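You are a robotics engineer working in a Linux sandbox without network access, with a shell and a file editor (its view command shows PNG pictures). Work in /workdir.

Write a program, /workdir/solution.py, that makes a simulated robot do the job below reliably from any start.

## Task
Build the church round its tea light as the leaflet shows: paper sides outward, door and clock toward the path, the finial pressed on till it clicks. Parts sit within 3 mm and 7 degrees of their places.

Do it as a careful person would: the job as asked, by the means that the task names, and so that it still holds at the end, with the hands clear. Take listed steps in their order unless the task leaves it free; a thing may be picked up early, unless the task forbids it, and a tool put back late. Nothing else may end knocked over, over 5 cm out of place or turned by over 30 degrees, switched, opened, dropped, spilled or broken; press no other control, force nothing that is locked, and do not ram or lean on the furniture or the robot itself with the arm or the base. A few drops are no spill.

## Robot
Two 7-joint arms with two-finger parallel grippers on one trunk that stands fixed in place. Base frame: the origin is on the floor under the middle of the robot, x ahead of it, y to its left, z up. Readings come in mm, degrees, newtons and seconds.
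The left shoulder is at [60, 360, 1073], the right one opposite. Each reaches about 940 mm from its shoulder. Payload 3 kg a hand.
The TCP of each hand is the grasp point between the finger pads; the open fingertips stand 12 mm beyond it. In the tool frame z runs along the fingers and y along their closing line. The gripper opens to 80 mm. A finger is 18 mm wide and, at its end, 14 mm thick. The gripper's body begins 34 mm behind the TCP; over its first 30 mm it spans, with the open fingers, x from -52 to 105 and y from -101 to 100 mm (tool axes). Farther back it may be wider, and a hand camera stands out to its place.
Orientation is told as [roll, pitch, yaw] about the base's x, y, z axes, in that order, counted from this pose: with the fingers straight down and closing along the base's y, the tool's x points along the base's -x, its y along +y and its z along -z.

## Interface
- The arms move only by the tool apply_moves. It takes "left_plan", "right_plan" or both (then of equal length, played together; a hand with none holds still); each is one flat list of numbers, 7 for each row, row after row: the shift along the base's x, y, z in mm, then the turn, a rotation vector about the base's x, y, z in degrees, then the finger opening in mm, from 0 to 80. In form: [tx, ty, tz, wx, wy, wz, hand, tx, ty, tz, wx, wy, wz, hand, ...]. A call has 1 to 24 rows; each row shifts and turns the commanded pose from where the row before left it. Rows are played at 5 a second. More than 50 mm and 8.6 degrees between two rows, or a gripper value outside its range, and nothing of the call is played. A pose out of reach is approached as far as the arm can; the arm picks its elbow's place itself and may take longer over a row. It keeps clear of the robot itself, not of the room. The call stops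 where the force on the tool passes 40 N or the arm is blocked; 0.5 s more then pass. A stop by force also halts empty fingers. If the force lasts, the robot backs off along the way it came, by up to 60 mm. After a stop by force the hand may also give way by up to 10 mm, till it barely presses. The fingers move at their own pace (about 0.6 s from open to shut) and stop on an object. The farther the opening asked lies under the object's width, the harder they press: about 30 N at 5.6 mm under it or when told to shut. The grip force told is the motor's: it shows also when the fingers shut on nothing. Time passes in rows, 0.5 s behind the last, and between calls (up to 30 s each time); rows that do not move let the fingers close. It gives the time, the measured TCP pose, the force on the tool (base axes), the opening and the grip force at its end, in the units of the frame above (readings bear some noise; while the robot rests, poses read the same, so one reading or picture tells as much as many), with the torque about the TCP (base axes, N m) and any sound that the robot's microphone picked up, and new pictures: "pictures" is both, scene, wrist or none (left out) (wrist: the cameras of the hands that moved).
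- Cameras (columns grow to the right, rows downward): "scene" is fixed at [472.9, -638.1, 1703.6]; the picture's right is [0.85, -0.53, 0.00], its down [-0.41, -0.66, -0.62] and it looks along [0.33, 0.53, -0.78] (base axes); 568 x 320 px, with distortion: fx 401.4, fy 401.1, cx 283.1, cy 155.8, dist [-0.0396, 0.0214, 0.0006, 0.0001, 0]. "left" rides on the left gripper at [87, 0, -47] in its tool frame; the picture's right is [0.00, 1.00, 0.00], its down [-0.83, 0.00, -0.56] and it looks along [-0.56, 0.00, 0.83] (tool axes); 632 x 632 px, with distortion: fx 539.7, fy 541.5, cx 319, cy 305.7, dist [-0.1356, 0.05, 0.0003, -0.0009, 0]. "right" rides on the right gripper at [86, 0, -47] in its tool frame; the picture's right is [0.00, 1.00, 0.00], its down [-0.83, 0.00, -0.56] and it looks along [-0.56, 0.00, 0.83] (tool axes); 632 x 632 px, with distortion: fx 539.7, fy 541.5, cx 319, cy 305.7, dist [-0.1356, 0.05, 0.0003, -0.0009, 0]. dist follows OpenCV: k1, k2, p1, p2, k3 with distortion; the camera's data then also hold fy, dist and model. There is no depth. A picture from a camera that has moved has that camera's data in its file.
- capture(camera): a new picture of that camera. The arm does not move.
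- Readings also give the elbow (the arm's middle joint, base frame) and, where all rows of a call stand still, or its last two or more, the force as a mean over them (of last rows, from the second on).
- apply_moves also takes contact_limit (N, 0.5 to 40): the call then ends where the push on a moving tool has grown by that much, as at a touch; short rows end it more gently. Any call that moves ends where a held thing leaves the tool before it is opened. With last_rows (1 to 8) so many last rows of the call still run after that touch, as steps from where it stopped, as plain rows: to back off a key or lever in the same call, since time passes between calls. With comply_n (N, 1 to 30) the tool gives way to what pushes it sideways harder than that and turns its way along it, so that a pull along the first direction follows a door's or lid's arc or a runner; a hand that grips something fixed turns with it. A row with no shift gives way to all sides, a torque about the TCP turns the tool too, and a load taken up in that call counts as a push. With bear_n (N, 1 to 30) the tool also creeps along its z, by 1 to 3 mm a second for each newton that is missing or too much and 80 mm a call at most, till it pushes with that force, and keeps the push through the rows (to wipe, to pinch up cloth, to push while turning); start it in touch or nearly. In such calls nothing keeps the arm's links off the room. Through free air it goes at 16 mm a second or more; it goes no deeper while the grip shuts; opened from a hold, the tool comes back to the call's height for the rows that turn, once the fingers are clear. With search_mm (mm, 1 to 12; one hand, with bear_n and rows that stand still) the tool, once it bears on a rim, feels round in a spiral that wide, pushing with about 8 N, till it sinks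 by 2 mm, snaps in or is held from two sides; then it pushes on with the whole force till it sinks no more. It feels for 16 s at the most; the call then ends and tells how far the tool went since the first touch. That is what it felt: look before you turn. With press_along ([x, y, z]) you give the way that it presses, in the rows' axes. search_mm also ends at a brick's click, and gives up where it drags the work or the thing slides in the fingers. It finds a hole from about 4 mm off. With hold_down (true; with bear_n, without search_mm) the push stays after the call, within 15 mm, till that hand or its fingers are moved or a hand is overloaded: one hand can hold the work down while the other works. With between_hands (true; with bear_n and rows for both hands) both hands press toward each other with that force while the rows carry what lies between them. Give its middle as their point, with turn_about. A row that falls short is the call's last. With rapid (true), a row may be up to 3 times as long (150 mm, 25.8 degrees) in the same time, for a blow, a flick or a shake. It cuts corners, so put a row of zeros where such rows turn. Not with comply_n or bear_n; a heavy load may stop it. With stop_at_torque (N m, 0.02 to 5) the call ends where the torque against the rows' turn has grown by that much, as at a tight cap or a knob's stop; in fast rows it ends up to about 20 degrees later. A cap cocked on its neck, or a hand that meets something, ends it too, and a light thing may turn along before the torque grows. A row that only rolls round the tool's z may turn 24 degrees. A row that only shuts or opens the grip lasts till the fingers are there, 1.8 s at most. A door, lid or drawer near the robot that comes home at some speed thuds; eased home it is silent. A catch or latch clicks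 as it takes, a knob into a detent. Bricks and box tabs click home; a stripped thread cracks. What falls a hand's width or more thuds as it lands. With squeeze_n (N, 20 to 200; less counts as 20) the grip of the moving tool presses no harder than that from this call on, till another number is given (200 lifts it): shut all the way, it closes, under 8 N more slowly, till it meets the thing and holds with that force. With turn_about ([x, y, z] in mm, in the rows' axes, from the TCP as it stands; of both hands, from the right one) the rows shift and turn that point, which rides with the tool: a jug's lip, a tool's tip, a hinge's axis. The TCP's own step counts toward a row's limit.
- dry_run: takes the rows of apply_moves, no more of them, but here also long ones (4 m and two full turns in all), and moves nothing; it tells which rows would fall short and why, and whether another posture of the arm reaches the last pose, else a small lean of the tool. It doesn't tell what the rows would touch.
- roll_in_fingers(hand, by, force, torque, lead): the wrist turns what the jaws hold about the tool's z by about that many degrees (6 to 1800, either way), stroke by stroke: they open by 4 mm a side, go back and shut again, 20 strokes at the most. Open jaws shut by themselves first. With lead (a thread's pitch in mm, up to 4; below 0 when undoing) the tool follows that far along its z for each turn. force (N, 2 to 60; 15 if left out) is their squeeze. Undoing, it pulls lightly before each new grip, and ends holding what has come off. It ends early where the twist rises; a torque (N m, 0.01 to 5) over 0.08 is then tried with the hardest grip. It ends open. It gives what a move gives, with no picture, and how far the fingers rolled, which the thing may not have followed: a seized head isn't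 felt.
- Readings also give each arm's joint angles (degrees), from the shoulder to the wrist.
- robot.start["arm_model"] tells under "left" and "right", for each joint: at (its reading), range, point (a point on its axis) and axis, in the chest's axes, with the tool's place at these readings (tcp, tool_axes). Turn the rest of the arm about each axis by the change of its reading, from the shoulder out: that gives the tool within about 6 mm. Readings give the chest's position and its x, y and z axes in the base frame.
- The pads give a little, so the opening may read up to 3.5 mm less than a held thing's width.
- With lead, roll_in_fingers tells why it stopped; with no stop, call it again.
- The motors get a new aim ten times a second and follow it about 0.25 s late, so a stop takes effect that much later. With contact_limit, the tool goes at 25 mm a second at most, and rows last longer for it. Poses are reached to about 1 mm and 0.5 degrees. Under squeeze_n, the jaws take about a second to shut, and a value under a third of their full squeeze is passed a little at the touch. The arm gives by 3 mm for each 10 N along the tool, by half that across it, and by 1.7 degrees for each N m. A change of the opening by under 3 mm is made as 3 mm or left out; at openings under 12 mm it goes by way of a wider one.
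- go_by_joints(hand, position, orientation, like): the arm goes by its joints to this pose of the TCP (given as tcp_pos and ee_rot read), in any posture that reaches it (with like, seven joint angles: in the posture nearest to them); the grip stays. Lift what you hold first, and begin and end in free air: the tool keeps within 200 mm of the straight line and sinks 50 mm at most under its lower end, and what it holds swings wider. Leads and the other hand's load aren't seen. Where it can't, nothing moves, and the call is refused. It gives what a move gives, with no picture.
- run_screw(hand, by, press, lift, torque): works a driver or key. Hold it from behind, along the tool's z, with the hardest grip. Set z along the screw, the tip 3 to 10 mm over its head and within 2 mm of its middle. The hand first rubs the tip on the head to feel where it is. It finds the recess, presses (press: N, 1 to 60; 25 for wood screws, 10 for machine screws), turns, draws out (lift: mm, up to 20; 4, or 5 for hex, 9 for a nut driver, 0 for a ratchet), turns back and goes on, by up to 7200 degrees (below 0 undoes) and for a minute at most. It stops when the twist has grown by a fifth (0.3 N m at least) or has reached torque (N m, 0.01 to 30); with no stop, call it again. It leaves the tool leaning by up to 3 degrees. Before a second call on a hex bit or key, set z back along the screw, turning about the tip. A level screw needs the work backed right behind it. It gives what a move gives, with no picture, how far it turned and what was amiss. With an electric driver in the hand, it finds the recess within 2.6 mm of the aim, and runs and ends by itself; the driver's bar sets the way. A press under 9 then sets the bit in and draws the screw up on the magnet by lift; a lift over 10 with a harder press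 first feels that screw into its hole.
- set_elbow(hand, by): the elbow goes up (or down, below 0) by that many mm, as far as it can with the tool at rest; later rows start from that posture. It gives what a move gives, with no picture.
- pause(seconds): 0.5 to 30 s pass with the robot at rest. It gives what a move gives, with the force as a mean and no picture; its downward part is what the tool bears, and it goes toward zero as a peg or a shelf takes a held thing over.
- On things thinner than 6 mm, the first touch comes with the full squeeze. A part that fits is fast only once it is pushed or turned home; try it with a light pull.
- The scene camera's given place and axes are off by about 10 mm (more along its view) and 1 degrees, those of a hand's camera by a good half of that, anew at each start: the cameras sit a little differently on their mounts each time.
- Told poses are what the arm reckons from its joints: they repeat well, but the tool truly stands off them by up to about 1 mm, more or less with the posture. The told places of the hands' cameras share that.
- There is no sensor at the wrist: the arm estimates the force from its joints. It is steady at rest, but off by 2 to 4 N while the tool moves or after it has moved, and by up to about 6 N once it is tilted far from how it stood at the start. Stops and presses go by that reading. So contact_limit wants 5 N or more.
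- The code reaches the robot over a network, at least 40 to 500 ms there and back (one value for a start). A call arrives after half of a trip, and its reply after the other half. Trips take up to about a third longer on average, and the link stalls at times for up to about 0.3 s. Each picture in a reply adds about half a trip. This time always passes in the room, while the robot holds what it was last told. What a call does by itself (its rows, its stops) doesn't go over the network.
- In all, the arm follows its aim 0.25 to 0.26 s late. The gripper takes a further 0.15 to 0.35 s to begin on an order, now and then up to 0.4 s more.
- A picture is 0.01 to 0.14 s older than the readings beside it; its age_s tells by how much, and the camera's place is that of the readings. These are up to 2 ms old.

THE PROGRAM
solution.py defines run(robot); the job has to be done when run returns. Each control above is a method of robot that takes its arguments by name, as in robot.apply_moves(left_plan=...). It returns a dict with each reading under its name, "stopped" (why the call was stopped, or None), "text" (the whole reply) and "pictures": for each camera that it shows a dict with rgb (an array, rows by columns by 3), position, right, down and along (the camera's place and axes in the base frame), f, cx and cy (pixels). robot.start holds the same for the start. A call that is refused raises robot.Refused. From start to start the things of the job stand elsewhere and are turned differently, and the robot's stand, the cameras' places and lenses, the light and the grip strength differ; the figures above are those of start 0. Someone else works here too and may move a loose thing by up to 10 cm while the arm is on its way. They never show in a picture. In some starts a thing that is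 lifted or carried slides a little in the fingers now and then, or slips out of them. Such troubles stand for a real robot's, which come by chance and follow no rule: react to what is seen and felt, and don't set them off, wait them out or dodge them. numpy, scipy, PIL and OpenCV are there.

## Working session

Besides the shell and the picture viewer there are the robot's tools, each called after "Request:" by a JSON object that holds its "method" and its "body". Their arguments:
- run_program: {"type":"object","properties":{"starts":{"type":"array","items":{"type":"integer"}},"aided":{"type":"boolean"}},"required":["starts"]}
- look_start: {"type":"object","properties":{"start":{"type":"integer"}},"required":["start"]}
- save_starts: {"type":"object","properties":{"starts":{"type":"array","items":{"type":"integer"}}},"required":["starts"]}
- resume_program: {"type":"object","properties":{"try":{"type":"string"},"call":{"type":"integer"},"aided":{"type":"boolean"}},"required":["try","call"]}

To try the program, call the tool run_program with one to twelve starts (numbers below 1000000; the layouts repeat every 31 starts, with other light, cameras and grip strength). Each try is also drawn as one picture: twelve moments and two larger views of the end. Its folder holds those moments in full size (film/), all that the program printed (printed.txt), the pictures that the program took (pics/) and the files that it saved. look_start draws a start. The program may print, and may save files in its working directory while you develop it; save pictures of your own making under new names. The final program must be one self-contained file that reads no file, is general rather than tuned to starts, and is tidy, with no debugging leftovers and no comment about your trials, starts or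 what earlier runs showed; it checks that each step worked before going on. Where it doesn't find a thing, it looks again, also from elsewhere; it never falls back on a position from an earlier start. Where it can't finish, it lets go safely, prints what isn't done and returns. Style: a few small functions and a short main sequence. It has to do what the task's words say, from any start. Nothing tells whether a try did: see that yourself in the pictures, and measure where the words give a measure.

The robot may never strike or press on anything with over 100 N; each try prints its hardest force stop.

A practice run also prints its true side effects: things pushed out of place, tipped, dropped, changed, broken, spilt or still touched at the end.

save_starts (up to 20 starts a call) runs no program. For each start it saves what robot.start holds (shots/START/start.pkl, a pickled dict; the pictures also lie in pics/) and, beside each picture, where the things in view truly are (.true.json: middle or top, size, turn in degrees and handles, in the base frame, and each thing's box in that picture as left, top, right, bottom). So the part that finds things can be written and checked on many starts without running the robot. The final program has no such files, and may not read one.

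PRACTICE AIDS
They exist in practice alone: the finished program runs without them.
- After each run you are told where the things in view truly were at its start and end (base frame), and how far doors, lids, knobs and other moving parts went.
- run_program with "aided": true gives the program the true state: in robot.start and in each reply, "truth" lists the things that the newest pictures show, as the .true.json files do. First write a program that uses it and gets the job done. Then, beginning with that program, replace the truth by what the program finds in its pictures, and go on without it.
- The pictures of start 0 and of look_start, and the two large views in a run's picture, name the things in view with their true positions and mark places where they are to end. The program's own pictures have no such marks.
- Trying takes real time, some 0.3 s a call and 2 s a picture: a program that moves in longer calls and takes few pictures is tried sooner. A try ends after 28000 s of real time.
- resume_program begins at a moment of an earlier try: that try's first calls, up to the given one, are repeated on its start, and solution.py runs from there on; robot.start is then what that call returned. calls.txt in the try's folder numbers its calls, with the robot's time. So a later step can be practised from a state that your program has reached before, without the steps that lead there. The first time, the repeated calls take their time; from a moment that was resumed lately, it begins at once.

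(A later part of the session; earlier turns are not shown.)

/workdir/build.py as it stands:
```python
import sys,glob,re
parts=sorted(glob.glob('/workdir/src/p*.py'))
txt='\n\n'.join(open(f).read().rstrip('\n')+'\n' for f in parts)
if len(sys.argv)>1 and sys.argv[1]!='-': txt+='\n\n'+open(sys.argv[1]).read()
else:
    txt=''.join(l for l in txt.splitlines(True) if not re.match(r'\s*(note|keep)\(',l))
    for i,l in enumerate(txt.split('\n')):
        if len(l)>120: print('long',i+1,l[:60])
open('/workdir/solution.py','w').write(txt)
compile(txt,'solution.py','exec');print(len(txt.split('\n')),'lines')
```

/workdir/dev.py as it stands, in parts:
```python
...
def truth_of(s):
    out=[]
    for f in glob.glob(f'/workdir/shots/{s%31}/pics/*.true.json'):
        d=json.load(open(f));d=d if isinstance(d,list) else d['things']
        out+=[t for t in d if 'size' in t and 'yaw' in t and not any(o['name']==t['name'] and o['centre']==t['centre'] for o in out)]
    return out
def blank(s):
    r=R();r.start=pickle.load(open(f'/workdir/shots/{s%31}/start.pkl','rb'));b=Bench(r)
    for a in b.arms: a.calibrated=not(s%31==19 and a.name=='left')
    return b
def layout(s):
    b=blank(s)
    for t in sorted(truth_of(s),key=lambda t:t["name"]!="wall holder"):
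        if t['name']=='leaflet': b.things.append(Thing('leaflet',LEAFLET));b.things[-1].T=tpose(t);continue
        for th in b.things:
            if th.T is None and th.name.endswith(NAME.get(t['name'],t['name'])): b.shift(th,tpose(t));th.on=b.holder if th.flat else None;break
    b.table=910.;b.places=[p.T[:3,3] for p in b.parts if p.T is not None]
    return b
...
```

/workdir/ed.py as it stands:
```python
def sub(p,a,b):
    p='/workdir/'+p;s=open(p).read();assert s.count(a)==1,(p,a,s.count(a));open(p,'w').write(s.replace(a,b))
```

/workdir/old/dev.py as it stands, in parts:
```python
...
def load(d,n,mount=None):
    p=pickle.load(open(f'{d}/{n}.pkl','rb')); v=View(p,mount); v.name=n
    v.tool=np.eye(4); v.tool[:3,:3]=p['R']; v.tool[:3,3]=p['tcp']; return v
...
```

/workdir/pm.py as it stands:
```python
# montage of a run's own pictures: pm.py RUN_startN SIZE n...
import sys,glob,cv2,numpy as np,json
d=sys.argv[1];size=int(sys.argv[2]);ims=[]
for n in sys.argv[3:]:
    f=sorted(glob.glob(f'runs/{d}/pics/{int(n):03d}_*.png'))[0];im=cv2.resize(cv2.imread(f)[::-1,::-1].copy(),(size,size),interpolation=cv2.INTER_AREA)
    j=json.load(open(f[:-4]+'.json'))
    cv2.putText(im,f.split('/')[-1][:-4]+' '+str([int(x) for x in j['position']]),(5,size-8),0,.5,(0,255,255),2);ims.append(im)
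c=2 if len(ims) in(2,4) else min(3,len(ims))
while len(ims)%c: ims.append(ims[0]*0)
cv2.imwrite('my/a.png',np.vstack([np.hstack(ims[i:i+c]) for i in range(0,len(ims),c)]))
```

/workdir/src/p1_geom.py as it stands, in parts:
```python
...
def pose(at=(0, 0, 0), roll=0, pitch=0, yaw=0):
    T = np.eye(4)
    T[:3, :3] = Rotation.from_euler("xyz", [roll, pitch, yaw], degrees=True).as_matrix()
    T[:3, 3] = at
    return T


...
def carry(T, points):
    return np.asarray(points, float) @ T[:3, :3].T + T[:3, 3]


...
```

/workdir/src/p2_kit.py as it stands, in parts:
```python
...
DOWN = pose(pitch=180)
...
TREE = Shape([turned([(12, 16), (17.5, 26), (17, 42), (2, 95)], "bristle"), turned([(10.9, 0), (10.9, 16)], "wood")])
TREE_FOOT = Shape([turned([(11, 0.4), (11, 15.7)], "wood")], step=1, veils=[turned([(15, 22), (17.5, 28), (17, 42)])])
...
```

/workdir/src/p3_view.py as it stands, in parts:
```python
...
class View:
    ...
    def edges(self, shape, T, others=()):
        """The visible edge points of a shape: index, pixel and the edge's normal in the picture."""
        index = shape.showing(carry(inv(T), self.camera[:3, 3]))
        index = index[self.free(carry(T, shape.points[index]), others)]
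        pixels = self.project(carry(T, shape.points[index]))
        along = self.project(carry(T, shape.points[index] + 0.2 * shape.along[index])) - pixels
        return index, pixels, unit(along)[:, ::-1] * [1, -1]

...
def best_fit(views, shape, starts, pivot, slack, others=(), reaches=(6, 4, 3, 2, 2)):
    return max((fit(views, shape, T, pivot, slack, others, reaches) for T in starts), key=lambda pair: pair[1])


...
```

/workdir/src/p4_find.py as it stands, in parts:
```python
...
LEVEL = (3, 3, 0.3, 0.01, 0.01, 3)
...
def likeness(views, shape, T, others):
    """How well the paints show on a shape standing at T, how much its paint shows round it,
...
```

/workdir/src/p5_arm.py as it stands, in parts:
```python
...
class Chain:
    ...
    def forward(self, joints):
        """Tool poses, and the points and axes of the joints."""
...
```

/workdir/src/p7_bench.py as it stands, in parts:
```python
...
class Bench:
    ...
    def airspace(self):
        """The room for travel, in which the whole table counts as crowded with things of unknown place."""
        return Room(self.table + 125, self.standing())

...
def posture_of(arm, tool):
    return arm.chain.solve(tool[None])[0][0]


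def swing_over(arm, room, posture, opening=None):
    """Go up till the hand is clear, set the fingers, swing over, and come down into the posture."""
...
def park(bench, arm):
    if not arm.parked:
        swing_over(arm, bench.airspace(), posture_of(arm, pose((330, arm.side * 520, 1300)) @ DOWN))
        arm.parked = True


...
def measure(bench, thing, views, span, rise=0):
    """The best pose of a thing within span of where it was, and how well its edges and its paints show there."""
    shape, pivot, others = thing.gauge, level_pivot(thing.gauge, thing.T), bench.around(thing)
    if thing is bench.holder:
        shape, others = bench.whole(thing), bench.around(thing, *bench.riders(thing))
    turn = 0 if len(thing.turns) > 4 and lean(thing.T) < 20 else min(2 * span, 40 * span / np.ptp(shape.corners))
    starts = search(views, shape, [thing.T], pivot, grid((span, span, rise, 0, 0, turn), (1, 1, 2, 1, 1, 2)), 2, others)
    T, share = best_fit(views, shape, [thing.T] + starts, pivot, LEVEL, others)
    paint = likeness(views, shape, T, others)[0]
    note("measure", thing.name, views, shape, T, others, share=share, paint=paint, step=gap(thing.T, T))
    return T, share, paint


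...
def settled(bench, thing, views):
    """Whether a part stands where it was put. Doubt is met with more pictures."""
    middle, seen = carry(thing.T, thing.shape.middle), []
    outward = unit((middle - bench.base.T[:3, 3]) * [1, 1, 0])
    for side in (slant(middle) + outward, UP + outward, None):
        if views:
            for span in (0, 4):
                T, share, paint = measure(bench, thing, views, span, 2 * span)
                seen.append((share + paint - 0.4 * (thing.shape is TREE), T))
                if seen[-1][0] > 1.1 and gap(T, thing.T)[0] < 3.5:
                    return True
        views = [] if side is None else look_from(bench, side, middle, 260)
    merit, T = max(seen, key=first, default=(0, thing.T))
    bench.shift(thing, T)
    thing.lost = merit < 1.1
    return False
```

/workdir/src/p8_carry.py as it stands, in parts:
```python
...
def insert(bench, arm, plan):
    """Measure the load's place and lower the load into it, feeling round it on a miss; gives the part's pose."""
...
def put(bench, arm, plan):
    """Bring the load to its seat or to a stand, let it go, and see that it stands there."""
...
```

View /workdir/my/a.png

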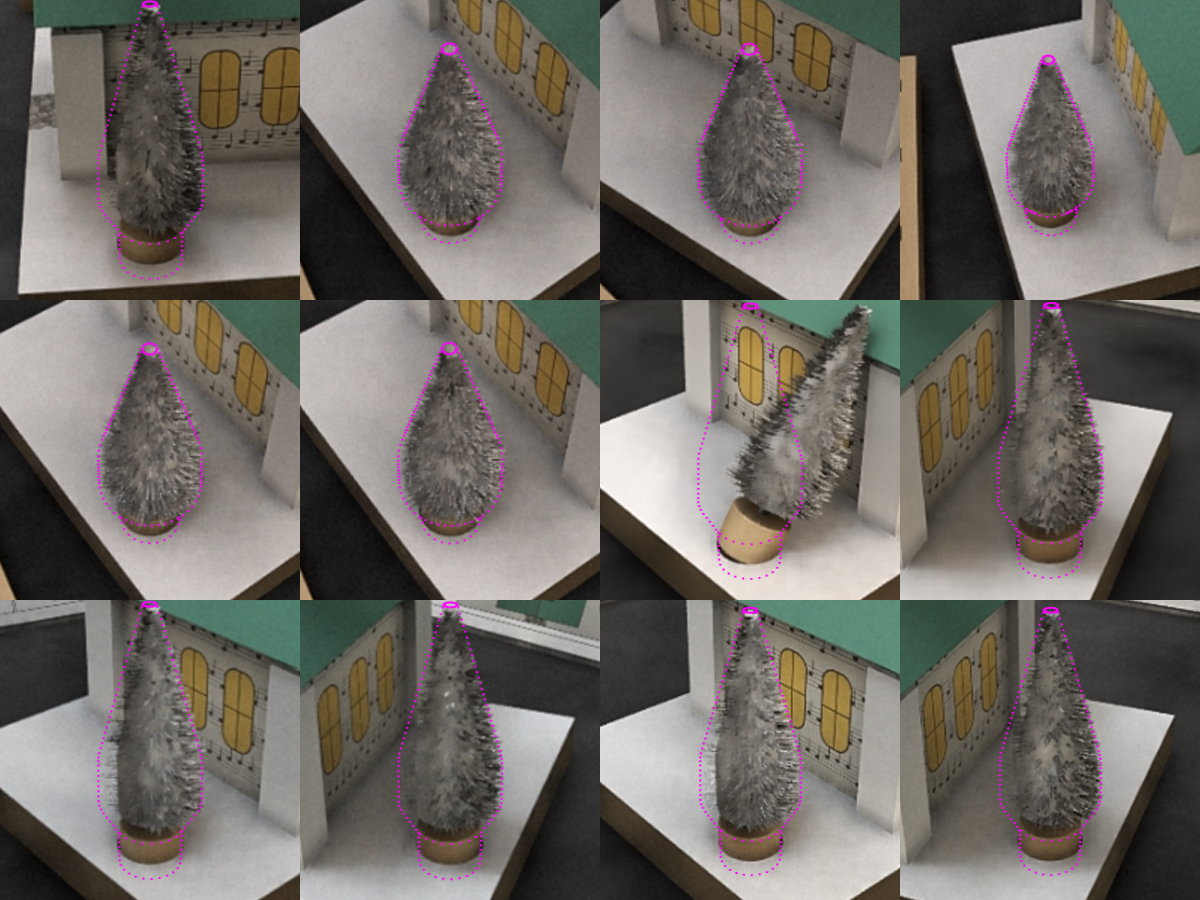

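```bash
cd /workdir && python3 - <<'E'
from ed import sub
sub('src/p7_bench.py','''    T, share = best_fit(views, shape, [thing.T] + starts, pivot, LEVEL, others)
    paint = likeness(views, shape, T, others)[0]
''','''    T, share = best_fit(views, shape, [thing.T] + starts, pivot, LEVEL, others)
    if shape is TREE_FOOT and sum(len(view.edges(shape, thing.T, others)[0]) for view in views) < 25:
        T, share = thing.T, likeness(views, TREE, thing.T, others)[0]
    paint = likeness(views, shape, T, others)[0]
''')
sub('src/p7_bench.py','''    """The best pose of a thing within span of where it was, and how well its edges and its paints show there."""
''','''    """The best pose of a thing within span of where it was, and how well its edges and its paints show there.
    Where a tree's bristles hide the edges of its foot, their own paint stands in for them."""
''')
sub('src/p7_bench.py','''    """Whether a part stands where it was put. Doubt is met with more pictures."""
    middle, seen = carry(thing.T, thing.shape.middle), []
''','''    """Whether a part stands where it was put. Doubt is met with more pictures; each miss asks for a little less."""
    middle, seen, least = carry(thing.T, thing.shape.middle), [], max(0.9, 1.1 - 0.05 * thing.misses)
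''')
sub('src/p7_bench.py','''seen[-1][0] > 1.1 and''','''seen[-1][0] > least and''')
sub('src/p7_bench.py','''    thing.lost = merit < 1.1
''','''    thing.lost = merit < least
    thing.misses += thing.lost
''')
sub('src/p7_bench.py','''    if not arm.parked:
        swing_over(arm, bench.airspace(), posture_of(arm, pose((330, arm.side * 520, 1300)) @ DOWN))
''','''    """Bring an arm out of the way: to its side or, if the church stands there, ahead."""
    if not arm.parked:
        aside, ahead = pose((330, arm.side * 520, 1300)), pose((500, arm.side * 180, 1300))
        taken = bench.base.T is not None and np.linalg.norm((bench.base.T - aside)[:2, 3]) < 250
        swing_over(arm, bench.airspace(), posture_of(arm, (ahead if taken else aside) @ DOWN))
''')
E
python3 t41.py | cut -c1-50; python3 - <<'E'
import sys;sys.path.insert(0,'/workdir')
from dev import *
print([(s,[int(x) for x in t['centre'][:2]]) for s in range(31) for t in truth_of(s) if t['name']=='church base'])
b=layout(19);a=b.arms[0];q=posture_of(a,pose((500,-180,1300))@DOWN);print(q,a.chain.forward(q[None])[0][0][:3,3])
E
python3 pm.py 051_start267 400 182 215 229 241 243 249 261 265 287 327 348 362
```

```text
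267 763 0.8 foot 0.92 0.84 d0.6 n38 whole sh 0.52 
267 824 0.86 foot 0.93 0.93 d0.0 n0 whole sh 0.64 
267 828 0.84 foot 0.93 0.83 d0.0 n0 whole sh 0.71 
267 842 0.81 foot 0.88 0.87 d0.0 n7 whole sh 0.63 
267 945 0.85 foot 0.93 0.85 d0.0 n0 whole sh 0.63 
267 1192 0.87 foot 0.94 0.85 d0.0 n0 whole sh 0.66
261 663 0.82 foot 0.42 0.82 d0.7 n36 whole sh 0.58
261 672 0.82 foot 0.94 0.97 d0.7 n36 whole sh 0.59
256 709 0.85 foot 0.89 0.87 d1.1 n38 whole sh 0.59
256 717 0.87 foot 0.94 0.93 d1.0 n36 whole sh 0.58
257 660 0.84 foot 1.00 0.85 d1.2 n38 whole sh 0.66
257 669 0.85 foot 0.97 0.97 d1.2 n38 whole sh 0.52
[(0, [652, -32]), (1, [652, -32]), (2, [652, -32]), (3, [652, -32]), (4, [652, -32]), (5, [652, -32]), (6, [652, -32]), (7, [652, -32]), (8, [723, -32]), (9, [711, -87]), (10, [652, -32]), (11, [652, -32]), (12, [652, -32]), (13, [652, -32]), (14, [652, -32]), (15, [723, -32]), (16, [687, -67]), (17, [687, -67]), (18, [652, -32]), (19, [338, -483]), (20, [652, -32]), (21, [723, -103]), (22, [652, -32]), (23, [652, -32]), (24, [652, -32]), (25, [652, -32]), (26, [652, -32]), (27, [652, -32]), (28, [652, -32]), (29, [652, -32]), (30, [652, -32])]
[ 22.9  -12.95  -0.56  99.2   -0.12  93.72  22.35] [ 499.94 -180.02 1299.89]
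```

View /workdir/my/a.png

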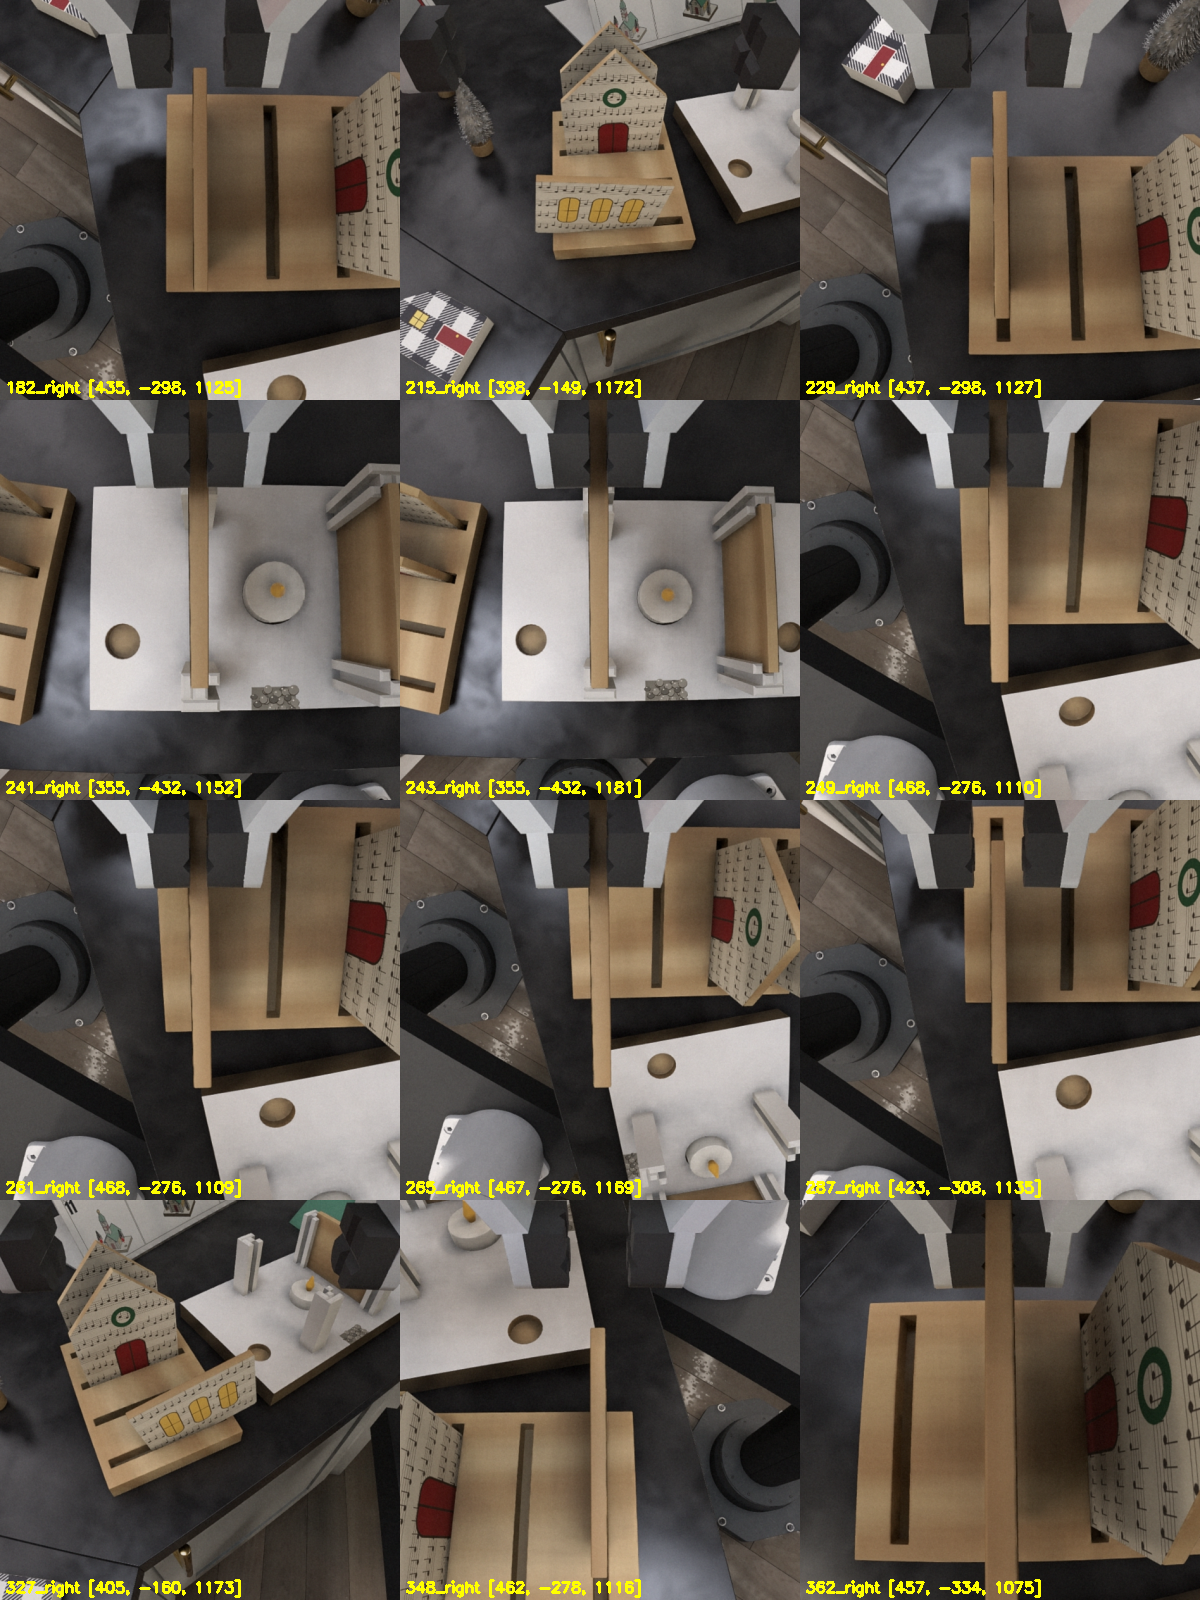

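```bash
cd /workdir && python3 - <<'E'
import sys;sys.path.insert(0,'/workdir')
from dev import *
import re
res=collections.defaultdict(list)
for d in sorted(glob.glob('runs/050_*')+glob.glob('runs/043_*')):
    s=int(d.split('start')[1])
    if s%31==19: continue
    b=blank(s);bx=[t['centre'][0] for t in truth_of(s) if t['name']=='church base'][0]
    prev={}
    for l in open(d+'/moves.txt'):
        m=re.match(r'(\d+) (\w+) (\w+) \S+ \[(.*?)\] \[(.*?)\] \[(.*?)\] (\S+)',l)
        if not m: continue
        h=m[3];q=np.array(m[6].split(','),float);o=float(m[7]);arm=b.arms[h=='left']
        if m[2]=='go_by' and h in prev and (4<o<6.5 or 32<o<38.5 or 17<o<19.5):
            P=arm.chain.forward(np.linspace(prev[h],q,12))[0][:,:3,3]
            if np.ptp(P[:,:2],axis=0).max()>30: res[round(o)].append((P[:,0].min()-bx,P[:,2].max()-910,s,int(m[1])))
        prev[h]=q
for o,r in sorted(res.items()):
    r=np.array(r);print(o,len(r),'minx rel base',np.percentile(r[:,0],[0,5,25,50]).round(),'height',np.percentile(r[:,1],[5,50,95]).round(),r[r[:,0].argsort()[:3]].round().tolist())
E
python3 - <<'E'
import glob,json,os
fs=sorted(glob.glob('/workdir/runs/045_start254/pics/*.json'),key=lambda f:int(os.path.basename(f).split('_')[0]))[20:45]
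print(' | '.join(os.path.basename(f)[:-5].replace('_right','r').replace('_left','l')+' '+','.join(str(int(x)) for x in json.load(open(f))['position']) for f in fs))
E
```

```text
5 31 minx rel base [-80. -72. -41. -28.] height [248. 260. 309.] [[-80.0, 267.0, 246.0, 113.0], [-80.0, 267.0, 246.0, 112.0], [-64.0, 256.0, 22.0, 102.0]]
6 175 minx rel base [-112.  -55.  -31.  -16.] height [245. 271. 309.] [[-112.0, 259.0, 15.0, 278.0], [-112.0, 255.0, 15.0, 279.0], [-73.0, 333.0, 16.0, 183.0]]
17 17 minx rel base [-92. -92. -81. -37.] height [212. 355. 413.] [[-92.0, 355.0, 249.0, 404.0], [-92.0, 355.0, 249.0, 405.0], [-82.0, 405.0, 2.0, 392.0]]
18 40 minx rel base [-119.  -95.  -91.  -33.] height [170. 314. 404.] [[-119.0, 170.0, 17.0, 546.0], [-119.0, 227.0, 17.0, 547.0], [-94.0, 354.0, 17.0, 548.0]]
33 38 minx rel base [-88. -87. -60. -26.] height [246. 284. 310.] [[-88.0, 280.0, 15.0, 387.0], [-88.0, 280.0, 15.0, 388.0], [-86.0, 279.0, 249.0, 334.0]]
34 178 minx rel base [-232. -220.  -55.  -25.] height [215. 267. 503.] [[-232.0, 464.0, 15.0, 507.0], [-232.0, 464.0, 15.0, 506.0], [-221.0, 434.0, 17.0, 645.0]]
35 83 minx rel base [-220. -220.  -34.    9.] height [215. 296. 503.] [[-220.0, 503.0, 2.0, 448.0], [-220.0, 503.0, 2.0, 449.0], [-220.0, 504.0, 250.0, 497.0]]
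36 28 minx rel base [-124. -118.  -59.  -31.] height [198. 208. 356.] [[-124.0, 194.0, 14.0, 187.0], [-124.0, 178.0, 14.0, 186.0], [-107.0, 220.0, 246.0, 63.0]]
37 33 minx rel base [-133. -128.  -66.  -39.] height [179. 209. 215.] [[-133.0, 208.0, 18.0, 64.0], [-133.0, 177.0, 18.0, 63.0], [-125.0, 178.0, 249.0, 70.0]]
149l 547,360,1215 | 155l 462,124,1215 | 159l 547,22,1215 | 164l 512,263,1173 | 171l 783,164,1173 | 181l 644,172,1127 | 197l 675,-78,1152 | 214l 674,-79,1117 | 225r 670,62,1041 | 238r 527,15,1067 | 255r 526,16,1030 | 264l 760,91,1126 | 278l 703,54,1151 | 294l 704,55,1116 | 298l 739,265,1126 | 310l 599,54,1152 | 326l 599,53,1116 | 335r 764,-305,1098 | 350r 682,-77,1216 | 355r 533,-202,1216 | 361r 618,-438,1216 | 367r 686,-77,1107 | 370r 635,-166,1107 | 377r 765,-528,1106 | 385l 763,198,1105
```

View /workdir/runs/045_start254/film.png

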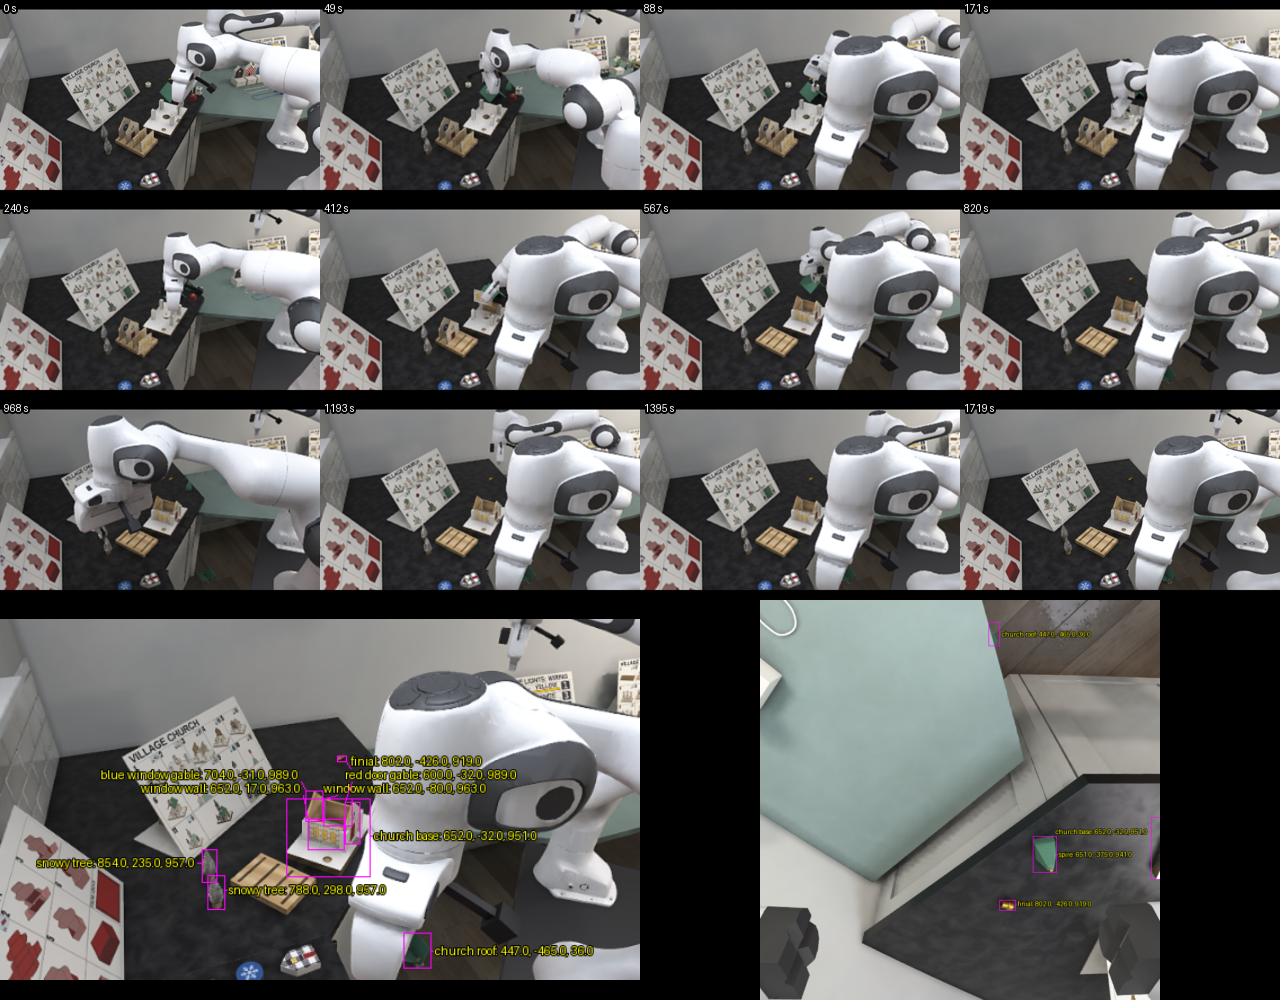

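```bash
cd /workdir && python3 build.py && awk 'length>120' solution.py | wc -l; python3 -c "import solution" && cp -r src bak/src_052 && cp solution.py bak/solution_052.py
```

```text
2153 lines
0
```

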